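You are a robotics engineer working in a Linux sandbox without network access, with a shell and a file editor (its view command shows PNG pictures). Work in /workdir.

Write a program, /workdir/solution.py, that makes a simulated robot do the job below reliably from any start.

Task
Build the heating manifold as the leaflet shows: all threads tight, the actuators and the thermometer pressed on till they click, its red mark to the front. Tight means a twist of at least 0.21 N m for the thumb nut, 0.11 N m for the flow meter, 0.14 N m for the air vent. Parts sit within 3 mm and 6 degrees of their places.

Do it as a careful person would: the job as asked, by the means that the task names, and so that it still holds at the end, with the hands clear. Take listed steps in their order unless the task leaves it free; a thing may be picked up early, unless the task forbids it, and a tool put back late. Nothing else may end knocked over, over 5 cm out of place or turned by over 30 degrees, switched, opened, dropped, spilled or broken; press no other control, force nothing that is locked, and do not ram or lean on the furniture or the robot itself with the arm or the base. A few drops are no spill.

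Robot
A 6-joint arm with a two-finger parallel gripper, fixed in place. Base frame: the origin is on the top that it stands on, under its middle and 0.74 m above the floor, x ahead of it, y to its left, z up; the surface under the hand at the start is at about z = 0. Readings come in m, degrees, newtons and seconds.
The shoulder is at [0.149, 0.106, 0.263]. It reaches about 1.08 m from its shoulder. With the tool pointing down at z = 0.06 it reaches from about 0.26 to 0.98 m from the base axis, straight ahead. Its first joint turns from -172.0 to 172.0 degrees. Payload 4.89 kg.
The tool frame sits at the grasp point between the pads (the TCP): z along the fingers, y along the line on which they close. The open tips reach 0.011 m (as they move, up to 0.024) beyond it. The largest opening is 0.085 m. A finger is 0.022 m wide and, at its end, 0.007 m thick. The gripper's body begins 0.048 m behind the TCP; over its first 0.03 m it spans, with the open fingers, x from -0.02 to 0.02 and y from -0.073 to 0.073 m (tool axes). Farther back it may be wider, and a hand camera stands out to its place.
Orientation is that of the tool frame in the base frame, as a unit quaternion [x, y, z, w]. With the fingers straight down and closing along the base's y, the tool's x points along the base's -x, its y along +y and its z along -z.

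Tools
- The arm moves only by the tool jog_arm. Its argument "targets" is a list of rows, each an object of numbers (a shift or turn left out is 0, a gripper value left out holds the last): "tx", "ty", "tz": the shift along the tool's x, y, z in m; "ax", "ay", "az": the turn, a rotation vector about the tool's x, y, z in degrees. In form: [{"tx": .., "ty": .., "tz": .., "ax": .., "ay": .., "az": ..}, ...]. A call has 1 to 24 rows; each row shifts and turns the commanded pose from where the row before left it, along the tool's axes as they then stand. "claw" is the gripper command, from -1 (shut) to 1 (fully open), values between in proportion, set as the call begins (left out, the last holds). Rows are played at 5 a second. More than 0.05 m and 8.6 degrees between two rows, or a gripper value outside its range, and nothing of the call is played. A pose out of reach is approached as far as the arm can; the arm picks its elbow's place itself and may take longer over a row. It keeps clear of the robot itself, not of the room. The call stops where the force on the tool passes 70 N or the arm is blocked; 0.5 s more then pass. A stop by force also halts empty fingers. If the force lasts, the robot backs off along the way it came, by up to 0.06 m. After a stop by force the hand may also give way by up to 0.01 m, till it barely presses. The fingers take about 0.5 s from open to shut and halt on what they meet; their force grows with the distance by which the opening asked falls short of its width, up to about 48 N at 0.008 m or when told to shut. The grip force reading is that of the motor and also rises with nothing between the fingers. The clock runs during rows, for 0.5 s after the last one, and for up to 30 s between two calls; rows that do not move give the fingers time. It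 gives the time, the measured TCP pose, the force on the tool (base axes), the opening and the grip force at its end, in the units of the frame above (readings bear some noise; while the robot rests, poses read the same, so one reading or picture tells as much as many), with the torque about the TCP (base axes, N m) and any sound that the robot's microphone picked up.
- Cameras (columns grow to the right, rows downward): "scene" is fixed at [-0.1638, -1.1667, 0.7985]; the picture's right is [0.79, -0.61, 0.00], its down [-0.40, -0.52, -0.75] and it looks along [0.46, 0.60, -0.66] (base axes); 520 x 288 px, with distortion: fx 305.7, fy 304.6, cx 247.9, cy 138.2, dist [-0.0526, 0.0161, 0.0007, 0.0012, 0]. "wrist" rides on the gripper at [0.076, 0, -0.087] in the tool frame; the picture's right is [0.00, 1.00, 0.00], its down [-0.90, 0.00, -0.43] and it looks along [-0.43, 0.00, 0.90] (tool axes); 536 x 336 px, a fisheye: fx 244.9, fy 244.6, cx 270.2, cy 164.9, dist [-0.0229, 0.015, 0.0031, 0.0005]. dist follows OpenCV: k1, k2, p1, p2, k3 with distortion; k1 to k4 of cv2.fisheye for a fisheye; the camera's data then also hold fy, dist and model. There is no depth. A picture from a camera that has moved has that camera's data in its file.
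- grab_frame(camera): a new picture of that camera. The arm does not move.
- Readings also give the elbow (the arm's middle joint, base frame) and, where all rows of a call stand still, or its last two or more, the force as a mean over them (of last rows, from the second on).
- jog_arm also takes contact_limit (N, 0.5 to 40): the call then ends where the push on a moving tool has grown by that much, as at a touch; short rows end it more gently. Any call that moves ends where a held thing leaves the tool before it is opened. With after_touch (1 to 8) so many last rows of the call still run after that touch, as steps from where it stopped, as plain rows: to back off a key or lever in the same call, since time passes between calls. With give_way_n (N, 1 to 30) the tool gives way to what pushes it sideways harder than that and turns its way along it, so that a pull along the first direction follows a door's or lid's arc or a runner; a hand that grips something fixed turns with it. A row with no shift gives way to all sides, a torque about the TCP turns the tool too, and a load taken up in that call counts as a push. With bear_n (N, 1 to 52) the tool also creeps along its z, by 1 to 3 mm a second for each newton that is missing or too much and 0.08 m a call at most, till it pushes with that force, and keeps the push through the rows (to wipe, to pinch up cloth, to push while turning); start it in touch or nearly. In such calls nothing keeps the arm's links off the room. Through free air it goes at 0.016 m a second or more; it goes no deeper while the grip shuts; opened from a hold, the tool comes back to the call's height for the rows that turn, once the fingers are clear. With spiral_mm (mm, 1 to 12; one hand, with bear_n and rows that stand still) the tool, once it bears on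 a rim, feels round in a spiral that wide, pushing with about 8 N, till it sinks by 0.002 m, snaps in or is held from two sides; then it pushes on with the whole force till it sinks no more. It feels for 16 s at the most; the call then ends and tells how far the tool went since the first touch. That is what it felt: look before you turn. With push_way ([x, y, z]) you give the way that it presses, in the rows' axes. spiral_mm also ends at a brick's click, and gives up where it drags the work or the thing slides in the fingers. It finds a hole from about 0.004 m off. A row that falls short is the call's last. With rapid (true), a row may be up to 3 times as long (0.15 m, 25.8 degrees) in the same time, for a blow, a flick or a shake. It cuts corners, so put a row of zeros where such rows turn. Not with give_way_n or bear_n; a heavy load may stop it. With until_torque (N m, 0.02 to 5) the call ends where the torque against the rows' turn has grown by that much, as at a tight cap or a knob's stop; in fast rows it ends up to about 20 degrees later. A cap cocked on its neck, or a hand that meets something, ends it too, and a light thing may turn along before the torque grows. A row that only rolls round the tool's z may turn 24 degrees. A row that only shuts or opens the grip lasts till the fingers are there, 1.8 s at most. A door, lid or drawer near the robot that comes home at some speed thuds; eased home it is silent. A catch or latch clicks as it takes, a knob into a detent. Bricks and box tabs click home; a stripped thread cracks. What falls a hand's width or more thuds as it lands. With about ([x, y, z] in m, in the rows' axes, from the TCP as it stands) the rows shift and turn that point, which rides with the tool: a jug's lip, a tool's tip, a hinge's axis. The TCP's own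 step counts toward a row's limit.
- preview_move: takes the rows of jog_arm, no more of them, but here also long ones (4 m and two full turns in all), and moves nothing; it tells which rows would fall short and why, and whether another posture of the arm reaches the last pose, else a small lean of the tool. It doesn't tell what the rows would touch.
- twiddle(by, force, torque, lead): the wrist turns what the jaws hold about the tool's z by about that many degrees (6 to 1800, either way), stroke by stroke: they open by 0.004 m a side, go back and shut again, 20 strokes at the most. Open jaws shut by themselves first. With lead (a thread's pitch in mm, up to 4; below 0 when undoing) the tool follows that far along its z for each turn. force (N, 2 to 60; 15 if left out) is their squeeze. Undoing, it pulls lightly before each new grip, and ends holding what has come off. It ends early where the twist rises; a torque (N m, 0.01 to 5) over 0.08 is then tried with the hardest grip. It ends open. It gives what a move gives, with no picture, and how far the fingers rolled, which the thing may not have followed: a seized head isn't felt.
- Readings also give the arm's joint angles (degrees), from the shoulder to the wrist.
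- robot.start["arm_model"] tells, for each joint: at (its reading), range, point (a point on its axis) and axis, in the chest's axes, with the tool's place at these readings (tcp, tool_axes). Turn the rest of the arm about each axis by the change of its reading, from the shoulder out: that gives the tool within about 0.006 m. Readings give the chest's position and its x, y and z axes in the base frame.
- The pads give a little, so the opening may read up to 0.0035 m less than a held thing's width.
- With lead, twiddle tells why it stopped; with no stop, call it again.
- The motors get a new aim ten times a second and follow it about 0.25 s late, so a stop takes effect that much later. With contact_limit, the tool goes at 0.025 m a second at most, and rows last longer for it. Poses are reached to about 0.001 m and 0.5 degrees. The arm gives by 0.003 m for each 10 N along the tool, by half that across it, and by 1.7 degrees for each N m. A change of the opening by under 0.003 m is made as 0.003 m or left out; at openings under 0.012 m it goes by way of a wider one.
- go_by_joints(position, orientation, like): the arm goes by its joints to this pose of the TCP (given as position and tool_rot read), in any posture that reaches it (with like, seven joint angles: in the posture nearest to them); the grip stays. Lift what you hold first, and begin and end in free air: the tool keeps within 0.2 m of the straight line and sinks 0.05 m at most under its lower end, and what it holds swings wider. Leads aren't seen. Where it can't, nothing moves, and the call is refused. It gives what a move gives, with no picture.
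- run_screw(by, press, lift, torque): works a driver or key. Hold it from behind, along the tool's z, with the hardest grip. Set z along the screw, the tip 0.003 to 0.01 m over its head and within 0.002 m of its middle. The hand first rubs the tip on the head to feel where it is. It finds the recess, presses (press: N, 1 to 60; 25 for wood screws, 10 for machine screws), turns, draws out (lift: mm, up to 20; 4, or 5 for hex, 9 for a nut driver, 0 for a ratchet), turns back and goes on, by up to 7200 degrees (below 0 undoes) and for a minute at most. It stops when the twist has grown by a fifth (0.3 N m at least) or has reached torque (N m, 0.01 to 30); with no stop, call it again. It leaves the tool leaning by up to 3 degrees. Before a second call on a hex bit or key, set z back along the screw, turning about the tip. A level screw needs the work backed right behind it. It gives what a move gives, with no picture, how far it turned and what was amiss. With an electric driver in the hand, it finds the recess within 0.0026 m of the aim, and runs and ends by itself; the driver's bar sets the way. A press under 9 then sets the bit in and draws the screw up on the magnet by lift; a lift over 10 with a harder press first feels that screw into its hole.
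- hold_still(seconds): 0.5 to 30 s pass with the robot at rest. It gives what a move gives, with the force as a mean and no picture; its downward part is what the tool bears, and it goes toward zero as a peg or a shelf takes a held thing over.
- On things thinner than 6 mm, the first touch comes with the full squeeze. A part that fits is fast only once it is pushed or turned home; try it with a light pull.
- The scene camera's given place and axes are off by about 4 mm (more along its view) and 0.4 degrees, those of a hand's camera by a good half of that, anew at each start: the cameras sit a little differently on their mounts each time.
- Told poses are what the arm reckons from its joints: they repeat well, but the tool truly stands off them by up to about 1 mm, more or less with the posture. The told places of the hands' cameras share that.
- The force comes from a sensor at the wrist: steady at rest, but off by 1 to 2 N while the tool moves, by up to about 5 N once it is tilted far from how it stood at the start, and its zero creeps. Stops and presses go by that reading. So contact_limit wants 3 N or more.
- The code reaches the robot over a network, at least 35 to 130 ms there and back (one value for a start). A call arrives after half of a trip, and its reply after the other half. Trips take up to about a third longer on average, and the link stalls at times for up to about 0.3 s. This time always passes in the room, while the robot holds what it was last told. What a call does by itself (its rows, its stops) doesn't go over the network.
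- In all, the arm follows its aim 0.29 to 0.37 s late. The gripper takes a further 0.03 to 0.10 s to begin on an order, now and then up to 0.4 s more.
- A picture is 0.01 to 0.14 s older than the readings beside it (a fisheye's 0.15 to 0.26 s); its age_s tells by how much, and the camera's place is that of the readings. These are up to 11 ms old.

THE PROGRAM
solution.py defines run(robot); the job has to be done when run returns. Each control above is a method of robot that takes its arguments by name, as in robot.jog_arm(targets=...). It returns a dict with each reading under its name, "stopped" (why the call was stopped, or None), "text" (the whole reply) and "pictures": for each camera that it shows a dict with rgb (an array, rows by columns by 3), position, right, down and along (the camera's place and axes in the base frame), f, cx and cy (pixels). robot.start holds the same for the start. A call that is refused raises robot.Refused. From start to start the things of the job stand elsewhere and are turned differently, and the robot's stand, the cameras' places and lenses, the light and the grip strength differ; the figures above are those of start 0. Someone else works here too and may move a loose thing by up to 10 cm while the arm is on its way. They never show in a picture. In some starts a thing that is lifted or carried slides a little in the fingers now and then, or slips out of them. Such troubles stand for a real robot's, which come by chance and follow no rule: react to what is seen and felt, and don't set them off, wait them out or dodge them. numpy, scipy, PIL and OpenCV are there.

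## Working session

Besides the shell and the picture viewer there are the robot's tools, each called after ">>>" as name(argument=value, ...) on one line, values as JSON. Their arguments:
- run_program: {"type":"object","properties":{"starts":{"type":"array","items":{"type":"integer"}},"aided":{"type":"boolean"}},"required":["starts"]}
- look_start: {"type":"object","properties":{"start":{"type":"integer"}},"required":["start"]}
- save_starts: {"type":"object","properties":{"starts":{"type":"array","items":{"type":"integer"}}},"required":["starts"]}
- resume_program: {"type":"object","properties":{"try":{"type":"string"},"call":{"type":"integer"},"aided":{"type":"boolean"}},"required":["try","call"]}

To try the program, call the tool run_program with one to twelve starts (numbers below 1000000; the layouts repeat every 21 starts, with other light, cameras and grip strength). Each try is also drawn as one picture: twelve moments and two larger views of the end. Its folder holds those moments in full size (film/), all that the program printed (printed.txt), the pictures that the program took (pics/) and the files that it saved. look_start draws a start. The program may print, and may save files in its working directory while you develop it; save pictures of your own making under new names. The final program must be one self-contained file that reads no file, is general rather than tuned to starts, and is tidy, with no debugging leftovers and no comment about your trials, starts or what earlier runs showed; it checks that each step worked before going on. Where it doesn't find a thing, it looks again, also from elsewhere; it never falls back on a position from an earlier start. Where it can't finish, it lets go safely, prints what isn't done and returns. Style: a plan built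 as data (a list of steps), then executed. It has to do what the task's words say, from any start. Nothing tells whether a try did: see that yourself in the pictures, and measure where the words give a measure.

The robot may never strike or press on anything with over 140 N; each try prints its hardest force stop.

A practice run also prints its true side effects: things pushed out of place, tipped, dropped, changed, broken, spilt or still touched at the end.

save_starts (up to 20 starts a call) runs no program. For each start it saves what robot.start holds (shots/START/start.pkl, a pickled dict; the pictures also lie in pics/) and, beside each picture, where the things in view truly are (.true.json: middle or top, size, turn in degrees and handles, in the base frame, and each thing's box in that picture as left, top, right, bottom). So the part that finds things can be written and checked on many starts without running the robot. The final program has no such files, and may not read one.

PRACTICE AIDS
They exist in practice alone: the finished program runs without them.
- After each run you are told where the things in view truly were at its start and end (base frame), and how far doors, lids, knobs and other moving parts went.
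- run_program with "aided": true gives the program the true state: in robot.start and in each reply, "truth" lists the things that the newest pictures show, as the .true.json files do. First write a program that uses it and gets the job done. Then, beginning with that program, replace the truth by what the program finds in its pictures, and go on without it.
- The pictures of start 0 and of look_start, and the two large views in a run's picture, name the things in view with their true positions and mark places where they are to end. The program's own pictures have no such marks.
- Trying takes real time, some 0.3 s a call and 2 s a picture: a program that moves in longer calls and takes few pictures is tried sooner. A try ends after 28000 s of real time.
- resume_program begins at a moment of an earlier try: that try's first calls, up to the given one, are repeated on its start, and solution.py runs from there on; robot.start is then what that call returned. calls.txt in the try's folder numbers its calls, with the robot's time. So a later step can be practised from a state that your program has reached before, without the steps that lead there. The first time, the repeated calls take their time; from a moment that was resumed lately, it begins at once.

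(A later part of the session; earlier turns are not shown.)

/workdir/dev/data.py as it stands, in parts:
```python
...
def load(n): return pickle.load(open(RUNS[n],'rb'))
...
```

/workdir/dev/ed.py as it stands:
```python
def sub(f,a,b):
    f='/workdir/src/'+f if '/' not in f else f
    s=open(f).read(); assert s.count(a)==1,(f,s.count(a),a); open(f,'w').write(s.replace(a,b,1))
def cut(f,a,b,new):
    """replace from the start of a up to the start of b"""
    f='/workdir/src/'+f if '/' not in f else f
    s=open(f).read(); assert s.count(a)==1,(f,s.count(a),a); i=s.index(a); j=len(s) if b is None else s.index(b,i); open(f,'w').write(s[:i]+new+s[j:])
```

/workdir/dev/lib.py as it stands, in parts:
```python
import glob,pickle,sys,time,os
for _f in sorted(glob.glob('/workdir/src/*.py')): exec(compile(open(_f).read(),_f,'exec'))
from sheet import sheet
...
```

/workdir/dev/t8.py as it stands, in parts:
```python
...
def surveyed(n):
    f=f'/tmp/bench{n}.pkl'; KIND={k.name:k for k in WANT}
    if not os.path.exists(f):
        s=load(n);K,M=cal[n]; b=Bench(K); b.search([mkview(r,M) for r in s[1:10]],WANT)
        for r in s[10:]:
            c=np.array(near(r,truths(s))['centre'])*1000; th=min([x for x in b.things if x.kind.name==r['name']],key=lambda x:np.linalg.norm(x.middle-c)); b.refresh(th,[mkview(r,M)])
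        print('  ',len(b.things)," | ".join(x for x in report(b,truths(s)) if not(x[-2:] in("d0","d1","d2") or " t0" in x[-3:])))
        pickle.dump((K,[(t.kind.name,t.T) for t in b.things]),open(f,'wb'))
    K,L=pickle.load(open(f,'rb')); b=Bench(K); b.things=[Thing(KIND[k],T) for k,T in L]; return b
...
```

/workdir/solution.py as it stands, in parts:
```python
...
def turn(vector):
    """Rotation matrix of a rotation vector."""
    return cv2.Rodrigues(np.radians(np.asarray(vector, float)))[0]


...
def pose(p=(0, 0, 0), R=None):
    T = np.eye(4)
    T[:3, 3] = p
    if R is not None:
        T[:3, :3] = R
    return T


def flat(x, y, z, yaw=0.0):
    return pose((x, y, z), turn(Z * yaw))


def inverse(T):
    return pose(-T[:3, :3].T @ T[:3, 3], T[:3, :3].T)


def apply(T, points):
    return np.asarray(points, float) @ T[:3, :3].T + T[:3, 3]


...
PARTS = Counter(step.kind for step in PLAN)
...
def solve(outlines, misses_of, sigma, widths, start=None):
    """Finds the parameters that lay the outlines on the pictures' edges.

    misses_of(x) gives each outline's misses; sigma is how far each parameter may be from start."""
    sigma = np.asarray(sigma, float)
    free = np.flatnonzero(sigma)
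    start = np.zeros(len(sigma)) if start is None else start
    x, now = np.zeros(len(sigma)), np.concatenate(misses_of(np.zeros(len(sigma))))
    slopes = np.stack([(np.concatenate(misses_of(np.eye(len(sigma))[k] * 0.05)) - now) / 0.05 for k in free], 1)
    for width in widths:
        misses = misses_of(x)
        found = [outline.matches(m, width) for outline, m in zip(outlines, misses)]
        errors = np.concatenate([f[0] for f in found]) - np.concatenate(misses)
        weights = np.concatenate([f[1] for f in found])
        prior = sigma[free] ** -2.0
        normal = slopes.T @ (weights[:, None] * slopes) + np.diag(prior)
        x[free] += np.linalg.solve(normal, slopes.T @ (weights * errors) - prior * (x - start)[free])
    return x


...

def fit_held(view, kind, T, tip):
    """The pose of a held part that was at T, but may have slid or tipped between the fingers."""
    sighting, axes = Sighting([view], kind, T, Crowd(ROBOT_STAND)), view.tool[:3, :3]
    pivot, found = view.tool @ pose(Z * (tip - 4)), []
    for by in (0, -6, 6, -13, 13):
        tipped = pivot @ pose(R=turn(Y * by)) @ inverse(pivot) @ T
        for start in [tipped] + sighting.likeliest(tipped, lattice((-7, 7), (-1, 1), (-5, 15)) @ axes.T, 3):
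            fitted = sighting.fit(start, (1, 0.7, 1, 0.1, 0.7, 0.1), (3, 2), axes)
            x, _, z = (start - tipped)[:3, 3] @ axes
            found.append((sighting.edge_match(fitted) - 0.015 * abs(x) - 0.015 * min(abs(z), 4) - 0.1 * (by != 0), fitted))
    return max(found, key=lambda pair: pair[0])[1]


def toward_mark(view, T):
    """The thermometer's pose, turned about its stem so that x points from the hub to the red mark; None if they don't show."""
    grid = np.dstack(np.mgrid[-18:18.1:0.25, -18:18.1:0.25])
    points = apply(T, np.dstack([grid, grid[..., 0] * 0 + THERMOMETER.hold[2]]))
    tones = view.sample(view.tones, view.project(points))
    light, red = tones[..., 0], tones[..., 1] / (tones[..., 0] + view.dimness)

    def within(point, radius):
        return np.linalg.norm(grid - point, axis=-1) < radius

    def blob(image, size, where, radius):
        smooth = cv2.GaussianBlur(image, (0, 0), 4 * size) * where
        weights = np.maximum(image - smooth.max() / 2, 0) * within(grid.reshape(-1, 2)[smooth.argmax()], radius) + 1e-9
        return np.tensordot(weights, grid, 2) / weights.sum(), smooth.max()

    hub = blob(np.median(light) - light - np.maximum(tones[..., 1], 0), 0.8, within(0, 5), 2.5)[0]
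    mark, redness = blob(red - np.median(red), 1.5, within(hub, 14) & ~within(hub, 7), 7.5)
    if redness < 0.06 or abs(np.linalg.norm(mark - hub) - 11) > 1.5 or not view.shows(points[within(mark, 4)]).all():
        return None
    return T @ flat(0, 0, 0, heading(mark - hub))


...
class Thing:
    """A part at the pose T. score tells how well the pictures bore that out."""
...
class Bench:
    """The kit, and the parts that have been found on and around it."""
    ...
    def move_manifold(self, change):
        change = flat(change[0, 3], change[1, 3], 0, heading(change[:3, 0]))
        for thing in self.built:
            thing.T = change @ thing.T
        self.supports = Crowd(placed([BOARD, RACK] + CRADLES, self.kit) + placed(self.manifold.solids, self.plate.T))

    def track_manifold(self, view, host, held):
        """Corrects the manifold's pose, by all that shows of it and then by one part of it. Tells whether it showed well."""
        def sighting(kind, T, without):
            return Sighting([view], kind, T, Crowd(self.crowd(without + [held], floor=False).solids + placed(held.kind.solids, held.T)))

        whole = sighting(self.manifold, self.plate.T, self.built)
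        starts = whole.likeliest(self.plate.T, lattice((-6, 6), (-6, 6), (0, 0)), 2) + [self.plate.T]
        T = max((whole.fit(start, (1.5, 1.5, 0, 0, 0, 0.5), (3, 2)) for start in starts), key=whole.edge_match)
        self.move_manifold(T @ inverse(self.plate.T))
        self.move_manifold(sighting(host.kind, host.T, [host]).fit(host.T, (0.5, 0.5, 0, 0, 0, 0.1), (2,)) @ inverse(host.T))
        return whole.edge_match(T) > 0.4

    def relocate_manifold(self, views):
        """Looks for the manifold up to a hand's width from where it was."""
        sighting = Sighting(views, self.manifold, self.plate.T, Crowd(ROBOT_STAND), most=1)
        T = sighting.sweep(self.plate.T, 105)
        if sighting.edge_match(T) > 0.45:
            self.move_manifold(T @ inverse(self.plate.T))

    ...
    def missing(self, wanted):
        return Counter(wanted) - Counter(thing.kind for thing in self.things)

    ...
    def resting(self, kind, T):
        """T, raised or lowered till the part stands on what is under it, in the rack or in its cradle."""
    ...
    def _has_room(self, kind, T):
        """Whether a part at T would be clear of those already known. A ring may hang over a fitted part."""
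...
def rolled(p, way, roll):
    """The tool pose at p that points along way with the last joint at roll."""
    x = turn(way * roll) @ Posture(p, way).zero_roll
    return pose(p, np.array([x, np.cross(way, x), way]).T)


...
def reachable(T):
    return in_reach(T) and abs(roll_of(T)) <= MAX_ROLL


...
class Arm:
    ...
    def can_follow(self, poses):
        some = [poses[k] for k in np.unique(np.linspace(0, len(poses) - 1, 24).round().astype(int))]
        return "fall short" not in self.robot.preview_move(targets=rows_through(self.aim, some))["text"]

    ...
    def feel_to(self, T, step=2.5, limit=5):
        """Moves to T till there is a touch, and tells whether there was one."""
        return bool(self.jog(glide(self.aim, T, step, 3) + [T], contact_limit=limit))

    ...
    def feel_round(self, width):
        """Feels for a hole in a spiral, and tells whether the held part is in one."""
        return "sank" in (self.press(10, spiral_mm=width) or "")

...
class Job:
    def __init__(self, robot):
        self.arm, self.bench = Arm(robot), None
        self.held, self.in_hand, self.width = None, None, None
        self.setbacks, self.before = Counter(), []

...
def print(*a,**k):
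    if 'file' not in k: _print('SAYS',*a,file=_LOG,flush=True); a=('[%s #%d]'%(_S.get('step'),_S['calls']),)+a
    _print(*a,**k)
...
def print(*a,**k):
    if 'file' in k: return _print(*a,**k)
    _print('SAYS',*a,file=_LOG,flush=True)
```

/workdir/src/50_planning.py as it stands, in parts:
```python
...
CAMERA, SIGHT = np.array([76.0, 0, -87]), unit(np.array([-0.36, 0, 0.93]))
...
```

>>> run_program(starts=[52,53,54,55,56,57,58,59], aided=true)

```text
start 52: the program crashed; ended at 23 s after 14 calls; force stops 0; side effects: none; picture: runs/027_start52/film.png
truly, at the start (base frame, m): flow bar middle [0.318, -0.275, 0.052], turned 0.0 degrees; return bar middle [0.318, -0.195, 0.051], turned 0.0 degrees; clamp strap middle [0.237, -0.115, 0.019], turned -90.0 degrees; clamp strap middle [0.456, -0.076, 0.01], turned -107.0 degrees; lock ring middle [0.106, -0.646, 0.011], turned -92.0 degrees; adapter ring middle [0.002, -0.864, 0.006], turned -14.0 degrees; lock ring middle [0.115, -0.711, 0.011], turned -48.0 degrees; adapter ring middle [0.32, -0.847, 0.018], turned -90.0 degrees; lock ring middle [0.31, -0.762, 0.023], turned 0.0 degrees; adapter ring middle [0.446, -0.853, 0.018], turned -166.0 degrees; thumb nut middle [0.385, -0.798, 0.02], turned -109.0 degrees; thumb nut middle [0.448, -0.78, 0.02], turned -90.0 degrees; flow meter middle [0.2, -0.715, 0.05], turned -90.0 degrees; valve actuator middle [0.246, -0.923, 0.038], turned 90.0 degrees; flow meter middle [0.26, -0.715, 0.05], turned -90.0 degrees; valve actuator middle [0.32, -0.92, 0.038], turned -90.0 degrees
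truly, at the end (base frame, m): flow bar middle [0.318, -0.275, 0.052], turned 0.0 degrees; return bar middle [0.318, -0.195, 0.051], turned 0.0 degrees; clamp strap middle [0.237, -0.115, 0.019], turned -90.0 degrees; clamp strap middle [0.456, -0.076, 0.01], turned -107.0 degrees; lock ring middle [0.106, -0.646, 0.011], turned -92.0 degrees; adapter ring middle [0.002, -0.864, 0.006], turned -14.0 degrees; lock ring middle [0.115, -0.711, 0.011], turned -48.0 degrees; adapter ring middle [0.32, -0.847, 0.018], turned -90.0 degrees; lock ring middle [0.31, -0.762, 0.023], turned 0.0 degrees; adapter ring middle [0.446, -0.853, 0.018], turned -166.0 degrees; thumb nut middle [0.385, -0.798, 0.02], turned -109.0 degrees; thumb nut middle [0.448, -0.78, 0.02], turned -90.0 degrees; flow meter middle [0.2, -0.715, 0.05], turned -90.0 degrees; valve actuator middle [0.246, -0.923, 0.038], turned 90.0 degrees; flow meter middle [0.26, -0.715, 0.05], turned -90.0 degrees; valve actuator middle [0.32, -0.92, 0.038], turned -90.0 degrees
Traceback (most recent call last):
  File "solution.py", line 2075, in run
    try: _run(robot)
         ~~~~^^^^^^^
  File "solution.py", line 2114, in _run
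    job=Job(robot); job.survey(PARTS,job.find_kit()); failed=set(); out=[]
                    ~~~~~~~~~~^^^^^^^^^^^^^^^^^^^^^^
  File "solution.py", line 1676, in survey
    views = list(views) + sum((self.look_at(apply(bench.kit, (x, y, 20)), 330, heading(bench.kit[:3, 0]) + bearing) for x, y in spots), [])
                          ~~~^^^^^^^^^^^^^^^^^^^^^^^^^^^^^^^^^^^^^^^^^^^^^^^^^^^^^^^^^^^^^^^^^^^^^^^^^^^^^^^^^^^^^^^^^^^^^^^^^^^^^^^^^^^^^^
  File "solution.py", line 1676, in <genexpr>
    views = list(views) + sum((self.look_at(apply(bench.kit, (x, y, 20)), 330, heading(bench.kit[:3, 0]) + bearing) for x, y in spots), [])
                               ~~~~~~~~~~~~^^^^^^^^^^^^^^^^^^^^^^^^^^^^^^^^^^^^^^^^^^^^^^^^^^^^^^^^^^^^^^^^^^^^^^^^
  File "solution.py", line 1617, in look_at
    for T in itertools.islice(vantages(point, distance, bearing, plumb, crowd, screens), 4):
             ~~~~~~~~~~~~~~~~^^^^^^^^^^^^^^^^^^^^^^^^^^^^^^^^^^^^^^^^^^^^^^^^^^^^^^^^^^^^^^
  File "solution.py", line 1453, in <genexpr>
    return (T for T in poses if reachable(T) and Body(60).clearance(T, crowd, 21) > 20)
                       ^^^^^
  File "solution.py", line 1452, in <genexpr>
    poses = (poses[k] for k in np.argsort(costs + 1000 * hidden, kind="stable"))
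             ~~~~~^^^
TypeError: 'generator' object is not subscriptable

start 53: the program crashed; ended at 25 s after 14 calls; force stops 0; side effects: none; picture: runs/027_start53/film.png
truly, at the start (base frame, m): flow bar middle [0.318, -0.175, 0.052], turned 0.0 degrees; return bar middle [0.318, -0.095, 0.051], turned 0.0 degrees; clamp strap middle [0.237, -0.015, 0.019], turned -90.0 degrees; clamp strap middle [0.429, 0.006, 0.013], turned 140.0 degrees; lock ring middle [0.182, -0.391, 0.023], turned 27.0 degrees; adapter ring middle [0.144, -0.703, 0.016], turned -57.0 degrees; lock ring middle [0.106, -0.395, 0.011], turned 38.0 degrees; adapter ring middle [0.32, -0.747, 0.018], turned -90.0 degrees; lock ring middle [0.319, -0.68, 0.023], turned -90.0 degrees; adapter ring middle [0.432, -0.754, 0.018], turned -102.0 degrees; thumb nut middle [0.446, -0.701, 0.02], turned -6.0 degrees; thumb nut middle [0.499, -0.72, 0.013], turned -144.0 degrees; flow meter middle [0.2, -0.615, 0.05], turned -90.0 degrees; valve actuator middle [0.218, -0.81, 0.038], turned 6.0 degrees; flow meter middle [0.26, -0.615, 0.05], turned -90.0 degrees; valve actuator middle [0.32, -0.82, 0.038], turned -90.0 degrees
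truly, at the end (base frame, m): flow bar middle [0.318, -0.175, 0.052], turned 0.0 degrees; return bar middle [0.318, -0.095, 0.051], turned 0.0 degrees; clamp strap middle [0.237, -0.015, 0.019], turned -90.0 degrees; clamp strap middle [0.429, 0.006, 0.013], turned 140.0 degrees; lock ring middle [0.182, -0.391, 0.023], turned 27.0 degrees; adapter ring middle [0.144, -0.703, 0.016], turned -57.0 degrees; lock ring middle [0.106, -0.395, 0.011], turned 38.0 degrees; adapter ring middle [0.32, -0.747, 0.018], turned -90.0 degrees; lock ring middle [0.319, -0.68, 0.023], turned -90.0 degrees; adapter ring middle [0.432, -0.754, 0.018], turned -102.0 degrees; thumb nut middle [0.446, -0.701, 0.02], turned -6.0 degrees; thumb nut middle [0.499, -0.72, 0.013], turned -144.0 degrees; flow meter middle [0.2, -0.615, 0.05], turned -90.0 degrees; valve actuator middle [0.218, -0.81, 0.038], turned 6.0 degrees; flow meter middle [0.26, -0.615, 0.05], turned -90.0 degrees; valve actuator middle [0.32, -0.82, 0.038], turned -90.0 degrees
Traceback (most recent call last):
  File "solution.py", line 2075, in run
    try: _run(robot)
         ~~~~^^^^^^^
  File "solution.py", line 2114, in _run
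    job=Job(robot); job.survey(PARTS,job.find_kit()); failed=set(); out=[]
                    ~~~~~~~~~~^^^^^^^^^^^^^^^^^^^^^^
  File "solution.py", line 1676, in survey
    views = list(views) + sum((self.look_at(apply(bench.kit, (x, y, 20)), 330, heading(bench.kit[:3, 0]) + bearing) for x, y in spots), [])
                          ~~~^^^^^^^^^^^^^^^^^^^^^^^^^^^^^^^^^^^^^^^^^^^^^^^^^^^^^^^^^^^^^^^^^^^^^^^^^^^^^^^^^^^^^^^^^^^^^^^^^^^^^^^^^^^^^^
  File "solution.py", line 1676, in <genexpr>
    views = list(views) + sum((self.look_at(apply(bench.kit, (x, y, 20)), 330, heading(bench.kit[:3, 0]) + bearing) for x, y in spots), [])
                               ~~~~~~~~~~~~^^^^^^^^^^^^^^^^^^^^^^^^^^^^^^^^^^^^^^^^^^^^^^^^^^^^^^^^^^^^^^^^^^^^^^^^
  File "solution.py", line 1617, in look_at
    for T in itertools.islice(vantages(point, distance, bearing, plumb, crowd, screens), 4):
             ~~~~~~~~~~~~~~~~^^^^^^^^^^^^^^^^^^^^^^^^^^^^^^^^^^^^^^^^^^^^^^^^^^^^^^^^^^^^^^
  File "solution.py", line 1453, in <genexpr>
    return (T for T in poses if reachable(T) and Body(60).clearance(T, crowd, 21) > 20)
                       ^^^^^
  File "solution.py", line 1452, in <genexpr>
    poses = (poses[k] for k in np.argsort(costs + 1000 * hidden, kind="stable"))
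             ~~~~~^^^
TypeError: 'generator' object is not subscriptable

start 54: the program crashed; ended at 28 s after 14 calls; force stops 0; side effects: none; picture: runs/027_start54/film.png
truly, at the start (base frame, m): flow bar middle [0.318, -0.175, 0.052], turned 0.0 degrees; return bar middle [0.318, -0.095, 0.051], turned 0.0 degrees; clamp strap middle [0.237, -0.015, 0.019], turned -90.0 degrees; clamp strap middle [0.442, 0.024, 0.013], turned -139.0 degrees; lock ring middle [0.101, -0.619, 0.011], turned -158.0 degrees; adapter ring middle [0.142, -0.797, 0.015], turned -132.0 degrees; lock ring middle [0.11, -0.469, 0.011], turned -109.0 degrees; adapter ring middle [0.32, -0.747, 0.018], turned -90.0 degrees; lock ring middle [0.301, -0.693, 0.023], turned -80.0 degrees; adapter ring middle [0.475, -0.819, 0.018], turned 44.0 degrees; thumb nut middle [0.386, -0.68, 0.02], turned -90.0 degrees; thumb nut middle [0.406, -0.761, 0.02], turned 154.0 degrees; flow meter middle [0.2, -0.615, 0.05], turned -90.0 degrees; valve actuator middle [0.23, -0.82, 0.038], turned -90.0 degrees; flow meter middle [0.26, -0.615, 0.05], turned -90.0 degrees; valve actuator middle [0.32, -0.82, 0.038], turned -90.0 degrees
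truly, at the end (base frame, m): flow bar middle [0.318, -0.175, 0.052], turned 0.0 degrees; return bar middle [0.318, -0.095, 0.051], turned 0.0 degrees; clamp strap middle [0.237, -0.015, 0.019], turned -90.0 degrees; clamp strap middle [0.442, 0.024, 0.013], turned -139.0 degrees; lock ring middle [0.101, -0.619, 0.011], turned -158.0 degrees; adapter ring middle [0.142, -0.797, 0.015], turned -132.0 degrees; lock ring middle [0.11, -0.469, 0.011], turned -109.0 degrees; adapter ring middle [0.32, -0.747, 0.018], turned -90.0 degrees; lock ring middle [0.301, -0.693, 0.023], turned -80.0 degrees; adapter ring middle [0.475, -0.819, 0.018], turned 44.0 degrees; thumb nut middle [0.386, -0.68, 0.02], turned -90.0 degrees; thumb nut middle [0.406, -0.761, 0.02], turned 154.0 degrees; flow meter middle [0.2, -0.615, 0.05], turned -90.0 degrees; valve actuator middle [0.23, -0.82, 0.038], turned -90.0 degrees; flow meter middle [0.26, -0.615, 0.05], turned -90.0 degrees; valve actuator middle [0.32, -0.82, 0.038], turned -90.0 degrees
Traceback (most recent call last):
  File "solution.py", line 2075, in run
    try: _run(robot)
         ~~~~^^^^^^^
  File "solution.py", line 2114, in _run
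    job=Job(robot); job.survey(PARTS,job.find_kit()); failed=set(); out=[]
                    ~~~~~~~~~~^^^^^^^^^^^^^^^^^^^^^^
  File "solution.py", line 1676, in survey
    views = list(views) + sum((self.look_at(apply(bench.kit, (x, y, 20)), 330, heading(bench.kit[:3, 0]) + bearing) for x, y in spots), [])
                          ~~~^^^^^^^^^^^^^^^^^^^^^^^^^^^^^^^^^^^^^^^^^^^^^^^^^^^^^^^^^^^^^^^^^^^^^^^^^^^^^^^^^^^^^^^^^^^^^^^^^^^^^^^^^^^^^^
  File "solution.py", line 1676, in <genexpr>
    views = list(views) + sum((self.look_at(apply(bench.kit, (x, y, 20)), 330, heading(bench.kit[:3, 0]) + bearing) for x, y in spots), [])
                               ~~~~~~~~~~~~^^^^^^^^^^^^^^^^^^^^^^^^^^^^^^^^^^^^^^^^^^^^^^^^^^^^^^^^^^^^^^^^^^^^^^^^
  File "solution.py", line 1617, in look_at
    for T in itertools.islice(vantages(point, distance, bearing, plumb, crowd, screens), 4):
             ~~~~~~~~~~~~~~~~^^^^^^^^^^^^^^^^^^^^^^^^^^^^^^^^^^^^^^^^^^^^^^^^^^^^^^^^^^^^^^
  File "solution.py", line 1453, in <genexpr>
    return (T for T in poses if reachable(T) and Body(60).clearance(T, crowd, 21) > 20)
                       ^^^^^
  File "solution.py", line 1452, in <genexpr>
    poses = (poses[k] for k in np.argsort(costs + 1000 * hidden, kind="stable"))
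             ~~~~~^^^
TypeError: 'generator' object is not subscriptable

start 55: the program crashed; ended at 23 s after 14 calls; force stops 0; side effects: none; picture: runs/027_start55/film.png
truly, at the start (base frame, m): flow bar middle [0.318, -0.275, 0.052], turned 0.0 degrees; return bar middle [0.318, -0.195, 0.051], turned 0.0 degrees; clamp strap middle [0.099, -0.357, 0.013], turned -114.0 degrees; clamp strap middle [0.286, -0.064, 0.013], turned -78.0 degrees; lock ring middle [0.134, -0.698, 0.011], turned -141.0 degrees; adapter ring middle [0.176, -0.573, 0.018], turned 126.0 degrees; lock ring middle [0.166, -0.447, 0.023], turned 123.0 degrees; adapter ring middle [0.483, -0.851, 0.018], turned -79.0 degrees; lock ring middle [0.409, -0.846, 0.023], turned -179.0 degrees; adapter ring middle [0.302, -0.853, 0.018], turned -49.0 degrees; thumb nut middle [0.386, -0.78, 0.02], turned -90.0 degrees; thumb nut middle [0.474, -0.772, 0.02], turned 15.0 degrees; flow meter middle [0.2, -0.715, 0.05], turned -90.0 degrees; valve actuator middle [0.226, -0.93, 0.038], turned -30.0 degrees; flow meter middle [0.26, -0.715, 0.05], turned -90.0 degrees; valve actuator middle [0.32, -0.92, 0.038], turned -90.0 degrees
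truly, at the end (base frame, m): flow bar middle [0.318, -0.275, 0.052], turned 0.0 degrees; return bar middle [0.318, -0.195, 0.051], turned 0.0 degrees; clamp strap middle [0.099, -0.357, 0.013], turned -114.0 degrees; clamp strap middle [0.286, -0.064, 0.013], turned -78.0 degrees; lock ring middle [0.134, -0.698, 0.011], turned -141.0 degrees; adapter ring middle [0.176, -0.573, 0.018], turned 126.0 degrees; lock ring middle [0.166, -0.447, 0.023], turned 123.0 degrees; adapter ring middle [0.483, -0.851, 0.018], turned -79.0 degrees; lock ring middle [0.409, -0.846, 0.023], turned -179.0 degrees; adapter ring middle [0.302, -0.853, 0.018], turned -49.0 degrees; thumb nut middle [0.386, -0.78, 0.02], turned -90.0 degrees; thumb nut middle [0.474, -0.772, 0.02], turned 15.0 degrees; flow meter middle [0.2, -0.715, 0.05], turned -90.0 degrees; valve actuator middle [0.226, -0.93, 0.038], turned -30.0 degrees; flow meter middle [0.26, -0.715, 0.05], turned -90.0 degrees; valve actuator middle [0.32, -0.92, 0.038], turned -90.0 degrees
Traceback (most recent call last):
  File "solution.py", line 2075, in run
    try: _run(robot)
         ~~~~^^^^^^^
  File "solution.py", line 2114, in _run
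    job=Job(robot); job.survey(PARTS,job.find_kit()); failed=set(); out=[]
                    ~~~~~~~~~~^^^^^^^^^^^^^^^^^^^^^^
  File "solution.py", line 1676, in survey
    views = list(views) + sum((self.look_at(apply(bench.kit, (x, y, 20)), 330, heading(bench.kit[:3, 0]) + bearing) for x, y in spots), [])
                          ~~~^^^^^^^^^^^^^^^^^^^^^^^^^^^^^^^^^^^^^^^^^^^^^^^^^^^^^^^^^^^^^^^^^^^^^^^^^^^^^^^^^^^^^^^^^^^^^^^^^^^^^^^^^^^^^^
  File "solution.py", line 1676, in <genexpr>
    views = list(views) + sum((self.look_at(apply(bench.kit, (x, y, 20)), 330, heading(bench.kit[:3, 0]) + bearing) for x, y in spots), [])
                               ~~~~~~~~~~~~^^^^^^^^^^^^^^^^^^^^^^^^^^^^^^^^^^^^^^^^^^^^^^^^^^^^^^^^^^^^^^^^^^^^^^^^
  File "solution.py", line 1617, in look_at
    for T in itertools.islice(vantages(point, distance, bearing, plumb, crowd, screens), 4):
             ~~~~~~~~~~~~~~~~^^^^^^^^^^^^^^^^^^^^^^^^^^^^^^^^^^^^^^^^^^^^^^^^^^^^^^^^^^^^^^
  File "solution.py", line 1453, in <genexpr>
    return (T for T in poses if reachable(T) and Body(60).clearance(T, crowd, 21) > 20)
                       ^^^^^
  File "solution.py", line 1452, in <genexpr>
    poses = (poses[k] for k in np.argsort(costs + 1000 * hidden, kind="stable"))
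             ~~~~~^^^
TypeError: 'generator' object is not subscriptable

start 56: the program crashed; ended at 28 s after 14 calls; force stops 0; side effects: none; picture: runs/027_start56/film.png
truly, at the start (base frame, m): flow bar middle [0.318, -0.275, 0.052], turned 0.0 degrees; return bar middle [0.318, -0.195, 0.051], turned 0.0 degrees; clamp strap middle [0.277, -0.084, 0.013], turned -164.0 degrees; clamp strap middle [0.403, -0.115, 0.019], turned -90.0 degrees; lock ring middle [0.123, -0.725, 0.015], turned -89.0 degrees; adapter ring middle [0.164, -0.837, 0.018], turned -78.0 degrees; lock ring middle [0.105, -0.817, 0.011], turned 27.0 degrees; adapter ring middle [0.305, -0.844, 0.018], turned -32.0 degrees; lock ring middle [0.389, -0.768, 0.023], turned 2.0 degrees; adapter ring middle [0.41, -0.847, 0.018], turned -90.0 degrees; thumb nut middle [0.488, -0.887, 0.02], turned 155.0 degrees; thumb nut middle [0.448, -0.78, 0.02], turned -90.0 degrees; flow meter middle [0.2, -0.715, 0.05], turned -90.0 degrees; valve actuator middle [0.222, -0.931, 0.038], turned -8.0 degrees; flow meter middle [0.26, -0.715, 0.05], turned -90.0 degrees; valve actuator middle [0.32, -0.92, 0.038], turned -90.0 degrees
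truly, at the end (base frame, m): flow bar middle [0.318, -0.275, 0.052], turned 0.0 degrees; return bar middle [0.318, -0.195, 0.051], turned 0.0 degrees; lock ring middle [0.123, -0.725, 0.015], turned -89.0 degrees; adapter ring middle [0.164, -0.837, 0.018], turned -78.0 degrees; lock ring middle [0.105, -0.817, 0.011], turned 27.0 degrees; adapter ring middle [0.305, -0.844, 0.018], turned -32.0 degrees; lock ring middle [0.389, -0.768, 0.023], turned 2.0 degrees; adapter ring middle [0.41, -0.847, 0.018], turned -90.0 degrees; thumb nut middle [0.488, -0.887, 0.02], turned 155.0 degrees; thumb nut middle [0.448, -0.78, 0.02], turned -90.0 degrees; flow meter middle [0.2, -0.715, 0.05], turned -90.0 degrees; valve actuator middle [0.222, -0.931, 0.038], turned -8.0 degrees; flow meter middle [0.26, -0.715, 0.05], turned -90.0 degrees; valve actuator middle [0.32, -0.92, 0.038], turned -90.0 degrees; flow meter middle [0.32, -0.715, 0.05], turned -90.0 degrees; valve actuator middle [0.41, -0.92, 0.038], turned -90.0 degrees
Traceback (most recent call last):
  File "solution.py", line 2075, in run
    try: _run(robot)
         ~~~~^^^^^^^
  File "solution.py", line 2114, in _run
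    job=Job(robot); job.survey(PARTS,job.find_kit()); failed=set(); out=[]
                    ~~~~~~~~~~^^^^^^^^^^^^^^^^^^^^^^
  File "solution.py", line 1676, in survey
    views = list(views) + sum((self.look_at(apply(bench.kit, (x, y, 20)), 330, heading(bench.kit[:3, 0]) + bearing) for x, y in spots), [])
                          ~~~^^^^^^^^^^^^^^^^^^^^^^^^^^^^^^^^^^^^^^^^^^^^^^^^^^^^^^^^^^^^^^^^^^^^^^^^^^^^^^^^^^^^^^^^^^^^^^^^^^^^^^^^^^^^^^
  File "solution.py", line 1676, in <genexpr>
    views = list(views) + sum((self.look_at(apply(bench.kit, (x, y, 20)), 330, heading(bench.kit[:3, 0]) + bearing) for x, y in spots), [])
                               ~~~~~~~~~~~~^^^^^^^^^^^^^^^^^^^^^^^^^^^^^^^^^^^^^^^^^^^^^^^^^^^^^^^^^^^^^^^^^^^^^^^^
  File "solution.py", line 1617, in look_at
    for T in itertools.islice(vantages(point, distance, bearing, plumb, crowd, screens), 4):
             ~~~~~~~~~~~~~~~~^^^^^^^^^^^^^^^^^^^^^^^^^^^^^^^^^^^^^^^^^^^^^^^^^^^^^^^^^^^^^^
  File "solution.py", line 1453, in <genexpr>
    return (T for T in poses if reachable(T) and Body(60).clearance(T, crowd, 21) > 20)
                       ^^^^^
  File "solution.py", line 1452, in <genexpr>
    poses = (poses[k] for k in np.argsort(costs + 1000 * hidden, kind="stable"))
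             ~~~~~^^^
TypeError: 'generator' object is not subscriptable

start 57: the program crashed; ended at 24 s after 14 calls; force stops 0; side effects: none; picture: runs/027_start57/film.png
truly, at the start (base frame, m): flow bar middle [0.318, -0.275, 0.052], turned 0.0 degrees; return bar middle [0.318, -0.195, 0.051], turned 0.0 degrees; clamp strap middle [0.245, -0.069, 0.013], turned 14.0 degrees; clamp strap middle [0.435, -0.068, 0.013], turned -129.0 degrees; lock ring middle [0.097, -0.526, 0.011], turned -53.0 degrees; adapter ring middle [0.168, -0.54, 0.018], turned -161.0 degrees; lock ring middle [0.126, -0.689, 0.015], turned 87.0 degrees; adapter ring middle [0.391, -0.853, 0.018], turned -174.0 degrees; lock ring middle [0.319, -0.78, 0.023], turned -90.0 degrees; adapter ring middle [0.473, -0.884, 0.018], turned 175.0 degrees; thumb nut middle [0.477, -0.823, 0.02], turned 92.0 degrees; thumb nut middle [0.432, -0.775, 0.02], turned -76.0 degrees; flow meter middle [0.2, -0.715, 0.05], turned -90.0 degrees; valve actuator middle [0.23, -0.92, 0.038], turned -90.0 degrees; flow meter middle [0.26, -0.715, 0.05], turned -90.0 degrees; valve actuator middle [0.32, -0.92, 0.038], turned -90.0 degrees
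truly, at the end (base frame, m): flow bar middle [0.318, -0.275, 0.052], turned 0.0 degrees; return bar middle [0.318, -0.195, 0.051], turned 0.0 degrees; clamp strap middle [0.245, -0.069, 0.013], turned 14.0 degrees; clamp strap middle [0.435, -0.068, 0.013], turned -129.0 degrees; lock ring middle [0.097, -0.526, 0.011], turned -53.0 degrees; adapter ring middle [0.168, -0.54, 0.018], turned -161.0 degrees; lock ring middle [0.126, -0.689, 0.015], turned 87.0 degrees; adapter ring middle [0.391, -0.853, 0.018], turned -174.0 degrees; lock ring middle [0.319, -0.78, 0.023], turned -90.0 degrees; adapter ring middle [0.473, -0.884, 0.018], turned 175.0 degrees; thumb nut middle [0.477, -0.823, 0.02], turned 92.0 degrees; thumb nut middle [0.432, -0.775, 0.02], turned -76.0 degrees; flow meter middle [0.2, -0.715, 0.05], turned -90.0 degrees; valve actuator middle [0.23, -0.92, 0.038], turned -90.0 degrees; flow meter middle [0.26, -0.715, 0.05], turned -90.0 degrees; valve actuator middle [0.32, -0.92, 0.038], turned -90.0 degrees
Traceback (most recent call last):
  File "solution.py", line 2075, in run
    try: _run(robot)
         ~~~~^^^^^^^
  File "solution.py", line 2114, in _run
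    job=Job(robot); job.survey(PARTS,job.find_kit()); failed=set(); out=[]
                    ~~~~~~~~~~^^^^^^^^^^^^^^^^^^^^^^
  File "solution.py", line 1676, in survey
    views = list(views) + sum((self.look_at(apply(bench.kit, (x, y, 20)), 330, heading(bench.kit[:3, 0]) + bearing) for x, y in spots), [])
                          ~~~^^^^^^^^^^^^^^^^^^^^^^^^^^^^^^^^^^^^^^^^^^^^^^^^^^^^^^^^^^^^^^^^^^^^^^^^^^^^^^^^^^^^^^^^^^^^^^^^^^^^^^^^^^^^^^
  File "solution.py", line 1676, in <genexpr>
    views = list(views) + sum((self.look_at(apply(bench.kit, (x, y, 20)), 330, heading(bench.kit[:3, 0]) + bearing) for x, y in spots), [])
                               ~~~~~~~~~~~~^^^^^^^^^^^^^^^^^^^^^^^^^^^^^^^^^^^^^^^^^^^^^^^^^^^^^^^^^^^^^^^^^^^^^^^^
  File "solution.py", line 1617, in look_at
    for T in itertools.islice(vantages(point, distance, bearing, plumb, crowd, screens), 4):
             ~~~~~~~~~~~~~~~~^^^^^^^^^^^^^^^^^^^^^^^^^^^^^^^^^^^^^^^^^^^^^^^^^^^^^^^^^^^^^^
  File "solution.py", line 1453, in <genexpr>
    return (T for T in poses if reachable(T) and Body(60).clearance(T, crowd, 21) > 20)
                       ^^^^^
  File "solution.py", line 1452, in <genexpr>
    poses = (poses[k] for k in np.argsort(costs + 1000 * hidden, kind="stable"))
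             ~~~~~^^^
TypeError: 'generator' object is not subscriptable

start 58: the program crashed; ended at 23 s after 14 calls; force stops 0; side effects: none; picture: runs/027_start58/film.png
truly, at the start (base frame, m): flow bar middle [0.318, -0.275, 0.052], turned 0.0 degrees; return bar middle [0.318, -0.195, 0.051], turned 0.0 degrees; clamp strap middle [0.254, -0.331, 0.019], turned 97.0 degrees; clamp strap middle [0.394, -0.086, 0.013], turned 167.0 degrees; lock ring middle [0.113, -0.803, 0.011], turned -87.0 degrees; adapter ring middle [0.093, -0.624, 0.006], turned 178.0 degrees; lock ring middle [0.164, -0.789, 0.023], turned -19.0 degrees; adapter ring middle [0.321, -0.769, 0.018], turned 166.0 degrees; lock ring middle [0.487, -0.836, 0.023], turned 41.0 degrees; adapter ring middle [0.392, -0.832, 0.018], turned 10.0 degrees; thumb nut middle [0.386, -0.78, 0.02], turned -90.0 degrees; thumb nut middle [0.448, -0.78, 0.02], turned -90.0 degrees; flow meter middle [0.2, -0.715, 0.05], turned -90.0 degrees; valve actuator middle [0.23, -0.92, 0.038], turned -90.0 degrees; flow meter middle [0.26, -0.715, 0.05], turned -90.0 degrees; valve actuator middle [0.31, -0.905, 0.038], turned 60.0 degrees
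truly, at the end (base frame, m): flow bar middle [0.318, -0.275, 0.052], turned 0.0 degrees; return bar middle [0.318, -0.195, 0.051], turned 0.0 degrees; clamp strap middle [0.254, -0.331, 0.019], turned 97.0 degrees; lock ring middle [0.113, -0.803, 0.011], turned -87.0 degrees; adapter ring middle [0.093, -0.624, 0.006], turned 178.0 degrees; lock ring middle [0.164, -0.789, 0.023], turned -19.0 degrees; adapter ring middle [0.321, -0.769, 0.018], turned 166.0 degrees; lock ring middle [0.487, -0.836, 0.023], turned 41.0 degrees; adapter ring middle [0.392, -0.832, 0.018], turned 10.0 degrees; thumb nut middle [0.386, -0.78, 0.02], turned -90.0 degrees; thumb nut middle [0.448, -0.78, 0.02], turned -90.0 degrees; flow meter middle [0.2, -0.715, 0.05], turned -90.0 degrees; valve actuator middle [0.23, -0.92, 0.038], turned -90.0 degrees; flow meter middle [0.26, -0.715, 0.05], turned -90.0 degrees; valve actuator middle [0.31, -0.905, 0.038], turned 60.0 degrees; flow meter middle [0.32, -0.715, 0.05], turned -90.0 degrees
Traceback (most recent call last):
  File "solution.py", line 2075, in run
    try: _run(robot)
         ~~~~^^^^^^^
  File "solution.py", line 2114, in _run
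    job=Job(robot); job.survey(PARTS,job.find_kit()); failed=set(); out=[]
                    ~~~~~~~~~~^^^^^^^^^^^^^^^^^^^^^^
  File "solution.py", line 1676, in survey
    views = list(views) + sum((self.look_at(apply(bench.kit, (x, y, 20)), 330, heading(bench.kit[:3, 0]) + bearing) for x, y in spots), [])
                          ~~~^^^^^^^^^^^^^^^^^^^^^^^^^^^^^^^^^^^^^^^^^^^^^^^^^^^^^^^^^^^^^^^^^^^^^^^^^^^^^^^^^^^^^^^^^^^^^^^^^^^^^^^^^^^^^^
  File "solution.py", line 1676, in <genexpr>
    views = list(views) + sum((self.look_at(apply(bench.kit, (x, y, 20)), 330, heading(bench.kit[:3, 0]) + bearing) for x, y in spots), [])
                               ~~~~~~~~~~~~^^^^^^^^^^^^^^^^^^^^^^^^^^^^^^^^^^^^^^^^^^^^^^^^^^^^^^^^^^^^^^^^^^^^^^^^
  File "solution.py", line 1617, in look_at
    for T in itertools.islice(vantages(point, distance, bearing, plumb, crowd, screens), 4):
             ~~~~~~~~~~~~~~~~^^^^^^^^^^^^^^^^^^^^^^^^^^^^^^^^^^^^^^^^^^^^^^^^^^^^^^^^^^^^^^
  File "solution.py", line 1453, in <genexpr>
    return (T for T in poses if reachable(T) and Body(60).clearance(T, crowd, 21) > 20)
                       ^^^^^
  File "solution.py", line 1452, in <genexpr>
    poses = (poses[k] for k in np.argsort(costs + 1000 * hidden, kind="stable"))
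             ~~~~~^^^
TypeError: 'generator' object is not subscriptable

start 59: the program crashed; ended at 26 s after 14 calls; force stops 0; side effects: none; picture: runs/027_start59/film.png
truly, at the start (base frame, m): flow bar middle [0.317, -0.275, 0.052], turned 0.0 degrees; return bar middle [0.317, -0.195, 0.051], turned 0.0 degrees; clamp strap middle [0.237, -0.115, 0.019], turned -90.0 degrees; clamp strap middle [0.46, -0.069, 0.013], turned 121.0 degrees; lock ring middle [0.104, -0.539, 0.011], turned -104.0 degrees; adapter ring middle [0.132, -0.764, 0.012], turned -60.0 degrees; lock ring middle [0.121, -0.621, 0.011], turned 130.0 degrees; adapter ring middle [0.294, -0.84, 0.018], turned -65.0 degrees; lock ring middle [0.519, -0.784, 0.015], turned -96.0 degrees; adapter ring middle [0.41, -0.847, 0.018], turned -90.0 degrees; thumb nut middle [0.355, -0.868, 0.02], turned -169.0 degrees; thumb nut middle [0.479, -0.897, 0.02], turned 27.0 degrees; flow meter middle [0.2, -0.715, 0.05], turned -90.0 degrees; valve actuator middle [0.23, -0.92, 0.038], turned -90.0 degrees; flow meter middle [0.26, -0.715, 0.05], turned -90.0 degrees; valve actuator middle [0.307, -0.937, 0.038], turned 135.0 degrees
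truly, at the end (base frame, m): flow bar middle [0.317, -0.275, 0.052], turned 0.0 degrees; return bar middle [0.317, -0.195, 0.051], turned 0.0 degrees; clamp strap middle [0.237, -0.115, 0.019], turned -90.0 degrees; clamp strap middle [0.46, -0.069, 0.013], turned 121.0 degrees; lock ring middle [0.104, -0.539, 0.011], turned -104.0 degrees; adapter ring middle [0.132, -0.764, 0.012], turned -60.0 degrees; lock ring middle [0.121, -0.621, 0.011], turned 130.0 degrees; adapter ring middle [0.294, -0.84, 0.018], turned -65.0 degrees; lock ring middle [0.519, -0.784, 0.015], turned -96.0 degrees; adapter ring middle [0.41, -0.847, 0.018], turned -90.0 degrees; thumb nut middle [0.355, -0.868, 0.02], turned -169.0 degrees; thumb nut middle [0.479, -0.897, 0.02], turned 27.0 degrees; flow meter middle [0.2, -0.715, 0.05], turned -90.0 degrees; valve actuator middle [0.23, -0.92, 0.038], turned -90.0 degrees; flow meter middle [0.26, -0.715, 0.05], turned -90.0 degrees; valve actuator middle [0.307, -0.937, 0.038], turned 135.0 degrees
Traceback (most recent call last):
  File "solution.py", line 2075, in run
    try: _run(robot)
         ~~~~^^^^^^^
  File "solution.py", line 2114, in _run
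    job=Job(robot); job.survey(PARTS,job.find_kit()); failed=set(); out=[]
                    ~~~~~~~~~~^^^^^^^^^^^^^^^^^^^^^^
  File "solution.py", line 1676, in survey
    views = list(views) + sum((self.look_at(apply(bench.kit, (x, y, 20)), 330, heading(bench.kit[:3, 0]) + bearing) for x, y in spots), [])
                          ~~~^^^^^^^^^^^^^^^^^^^^^^^^^^^^^^^^^^^^^^^^^^^^^^^^^^^^^^^^^^^^^^^^^^^^^^^^^^^^^^^^^^^^^^^^^^^^^^^^^^^^^^^^^^^^^^
  File "solution.py", line 1676, in <genexpr>
    views = list(views) + sum((self.look_at(apply(bench.kit, (x, y, 20)), 330, heading(bench.kit[:3, 0]) + bearing) for x, y in spots), [])
                               ~~~~~~~~~~~~^^^^^^^^^^^^^^^^^^^^^^^^^^^^^^^^^^^^^^^^^^^^^^^^^^^^^^^^^^^^^^^^^^^^^^^^
  File "solution.py", line 1617, in look_at
    for T in itertools.islice(vantages(point, distance, bearing, plumb, crowd, screens), 4):
             ~~~~~~~~~~~~~~~~^^^^^^^^^^^^^^^^^^^^^^^^^^^^^^^^^^^^^^^^^^^^^^^^^^^^^^^^^^^^^^
  File "solution.py", line 1453, in <genexpr>
    return (T for T in poses if reachable(T) and Body(60).clearance(T, crowd, 21) > 20)
                       ^^^^^
  File "solution.py", line 1452, in <genexpr>
    poses = (poses[k] for k in np.argsort(costs + 1000 * hidden, kind="stable"))
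             ~~~~~^^^
TypeError: 'generator' object is not subscriptable
```

```bash
cd /workdir/dev; cat > e.py <<'EOF'
from ed import *
sub('50_planning.py','''    poses = (poses[k] for k in np.argsort(costs + 1000 * hidden, kind="stable"))
    return (T for T in poses if reachable(T)''','''    ranked = [poses[k] for k in np.argsort(costs + 1000 * hidden, kind="stable")]
    return (T for T in ranked if reachable(T)''')
EOF
python e.py; python - <<'EOF'
import pickle
s=pickle.load(open('/workdir/shots/1/start.pkl','rb')); print([k for k in s if k!='pictures'], list(s['pictures']['wrist']))
EOF
cat > mock.py <<'EOF'
# a robot without physics: checks that the control flow never crashes. usage: mock.py trouble seed...
import sys,glob,pickle,time,traceback,io,contextlib,numpy as np,cv2
from t8 import surveyed
src=''.join(open(f).read()+'\n' for f in sorted(glob.glob('/workdir/src/*.py')))
def trial(seed,p):
    G={}; exec(compile(src,'solution.py','exec'),G); globals().update({k:v for k,v in G.items() if k not in('run',)}); rng=np.random.default_rng(seed)
    n=int(rng.integers(0,12)); surveyed(n); K,L=pickle.load(open(f'/tmp/bench{n}.pkl','rb')); KIND={k.name:k for k in PARTS}
    files=glob.glob('/workdir/runs/026_start48/pics/*_wrist.png'); S={}; bad=lambda k=1: rng.random()<p*k
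    base=pickle.load(open('/workdir/shots/1/start.pkl','rb'))['pictures']['wrist']
    class Robot:
        class Refused(Exception): pass
        def __init__(s): s.T=rolled(apply(K,(0,0,250)),-Z,0); s.t=0; s.w=85; s.f=0; s.start=s.reply(); s.calls=0
        def reply(s,stopped=None,text='',**k):
            return dict(clock=s.t,position=(s.T[:3,3]/1000).tolist(),tool_rot=Rotation.from_matrix(s.T[:3,:3]).as_quat(),opening=s.w/1000,grip_force=s.f,force=[0,0,0],stopped=stopped,text=text,**k)
        def jog_arm(s,targets,claw=None,**o):
            assert 1<=len(targets)<=24; s.calls+=1; s.t+=0.7+0.2*len(targets); names=[f.name for f in traceback.extract_stack()]; j=S['job']
            if claw is not None:
                s.w,s.f=(claw+1)*42.5,0
                if 'take' in names and s.w<j.width and not bad(): s.w,s.f=j.width,30
            for r in targets:
                v=np.array([r[k] for k in('tx','ty','tz','ax','ay','az')]); assert np.isfinite(v).all()
                assert np.linalg.norm(v[:3])<=0.05 and np.linalg.norm(v[3:])<=(24 if np.abs(v[:5]).max()<1e-6 else 8.6),(v,names[-6:])
                s.T=s.T@pose(v[:3]*1000,turn(v[3:]))
                if s.f and bad(0.02): s.f=0; return s.reply('the held thing left the tool' if rng.random()<.7 else None)
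                if bad(0.002+0.02*('contact_limit' in o)): return s.reply('force')
            if 'spiral_mm' in o: return s.reply('no' if bad() else 'it sank')
            if 'bear_n' in o and not bad(): return s.reply(heard='snap')
            return s.reply()
        def preview_move(s,targets): assert 1<=len(targets)<=24; return dict(text='fall short' if bad(0.5) else '')
        def twiddle(s,**k): s.t+=50; s.f=0; return s.reply(text='' if bad() else 'stopped: rose to the torque')
        def grab_frame(s,camera):
            R=s.T[:3,:3]; pic=dict(base,rgb=cv2.imread(str(rng.choice(files)))[...,::-1].copy(),position=apply(s.T,CAMERA)/1000,right=R@Y,down=R@np.array([-.9,0,-.43]),along=R@np.array([-.43,0,.9]))
            return dict(pictures=dict(wrist=pic))
    def find_kit(j): S['job']=j; j.bench=Bench(K); return []
    Job.find_kit=find_kit; real=lambda: rng.random()<0.15
    o={k:getattr(Bench,k) for k in('search','refresh','sits','track_manifold','is_bare','relocate_manifold')}
    def search(b,views,wanted,*a):
        known=list(b.things)
        if p and real() and len(wanted)==1: o['search'](b,views,wanted,*a)
        if len(known)<len(b.things) and bad(3): return True
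        b.things=list(known)
        for k,T in L:
            if b.missing(wanted)[KIND[k]] and b._has_room(KIND[k],T) and not bad():
                if known and bad(3): T=b.resting(KIND[k],K@flat(rng.uniform(-200,160),rng.uniform(-300,400),30,rng.uniform(0,360))@pose(R=turn((X if KIND[k].long else Y)*rng.choice([0,90,180]))))
                b.things.append(Thing(KIND[k],T))
        return len(b.things)>len(known)
    def refresh(b,th,v):
        T=th.T; real() and o['refresh'](b,th,v); th.T=T; return not bad()
    def sits(b,th,places,v,e):
        real() and o['sits'](b,th,places,v,e); th.seated=np.bool_(not bad(2)); th.T=places[0] if th.seated else th.T; return th.seated
    def track(b,v,h,held):
        T=b.plate.T; real() and o['track_manifold'](b,v,h,held); b.move_manifold(T@inverse(b.plate.T)); return np.bool_(not bad())
    def bare(b,*a): o['is_bare'](b,*a); return np.bool_(bad(0.5))
    Bench.search,Bench.refresh,Bench.sits,Bench.track_manifold,Bench.is_bare=search,refresh,sits,track,bare
    Bench.relocate_manifold=lambda b,v: real() and o['relocate_manifold'](Bench(K),v)
    G['fit_held']=lambda v,k,T,tip:T; G['toward_mark']=lambda v,T: None if bad() else T
    r=Robot(); out=io.StringIO(); t0=time.time()
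    try:
        with contextlib.redirect_stdout(out): G['run'](r)
        lines=out.getvalue().splitlines(); print(seed,'ok',n,'calls',r.calls,'t%.0f'%r.t,'cpu%.0f'%(time.time()-t0),'setbacks',len(lines),lines[-1][:60] if lines and 'Stopped' in lines[-1] else '',flush=True)
    except Exception: print(seed,'CRASH',''.join(traceback.format_exc().splitlines(True)[-7:]),flush=True)
for s in sys.argv[2:]: trial(int(s),float(sys.argv[1]))
EOF
export OMP_NUM_THREADS=1 OPENBLAS_NUM_THREADS=1; timeout 500 python mock.py 0 1 2 >/tmp/a.txt 2>&1 & timeout 500 python mock.py 0.1 3 4 > /tmp/b.txt 2>&1; wait; cat /tmp/a.txt /tmp/b.txt
```

```text
['stopped', 'text', 'clock', 'position', 'tool_rot', 'force', 'moment', 'opening', 'grip_force', 'joint angles', 'elbow', 'chest position', 'chest axes', 'arm_model'] ['position', 'right', 'down', 'along', 'f', 'cx', 'cy', 'fy', 'dist', 'model', 'age_s', 'rgb']
1 ok 5 calls 306 t999 cpu24 setbacks 0 
2 ok 10 calls 276 t915 cpu10 setbacks 0 
3 ok 9 calls 409 t1228 cpu82 setbacks 16 Stopped: the flow meter could not be fitted. Not fitted: flo
4 ok 8 calls 334 t1228 cpu16 setbacks 1 
```

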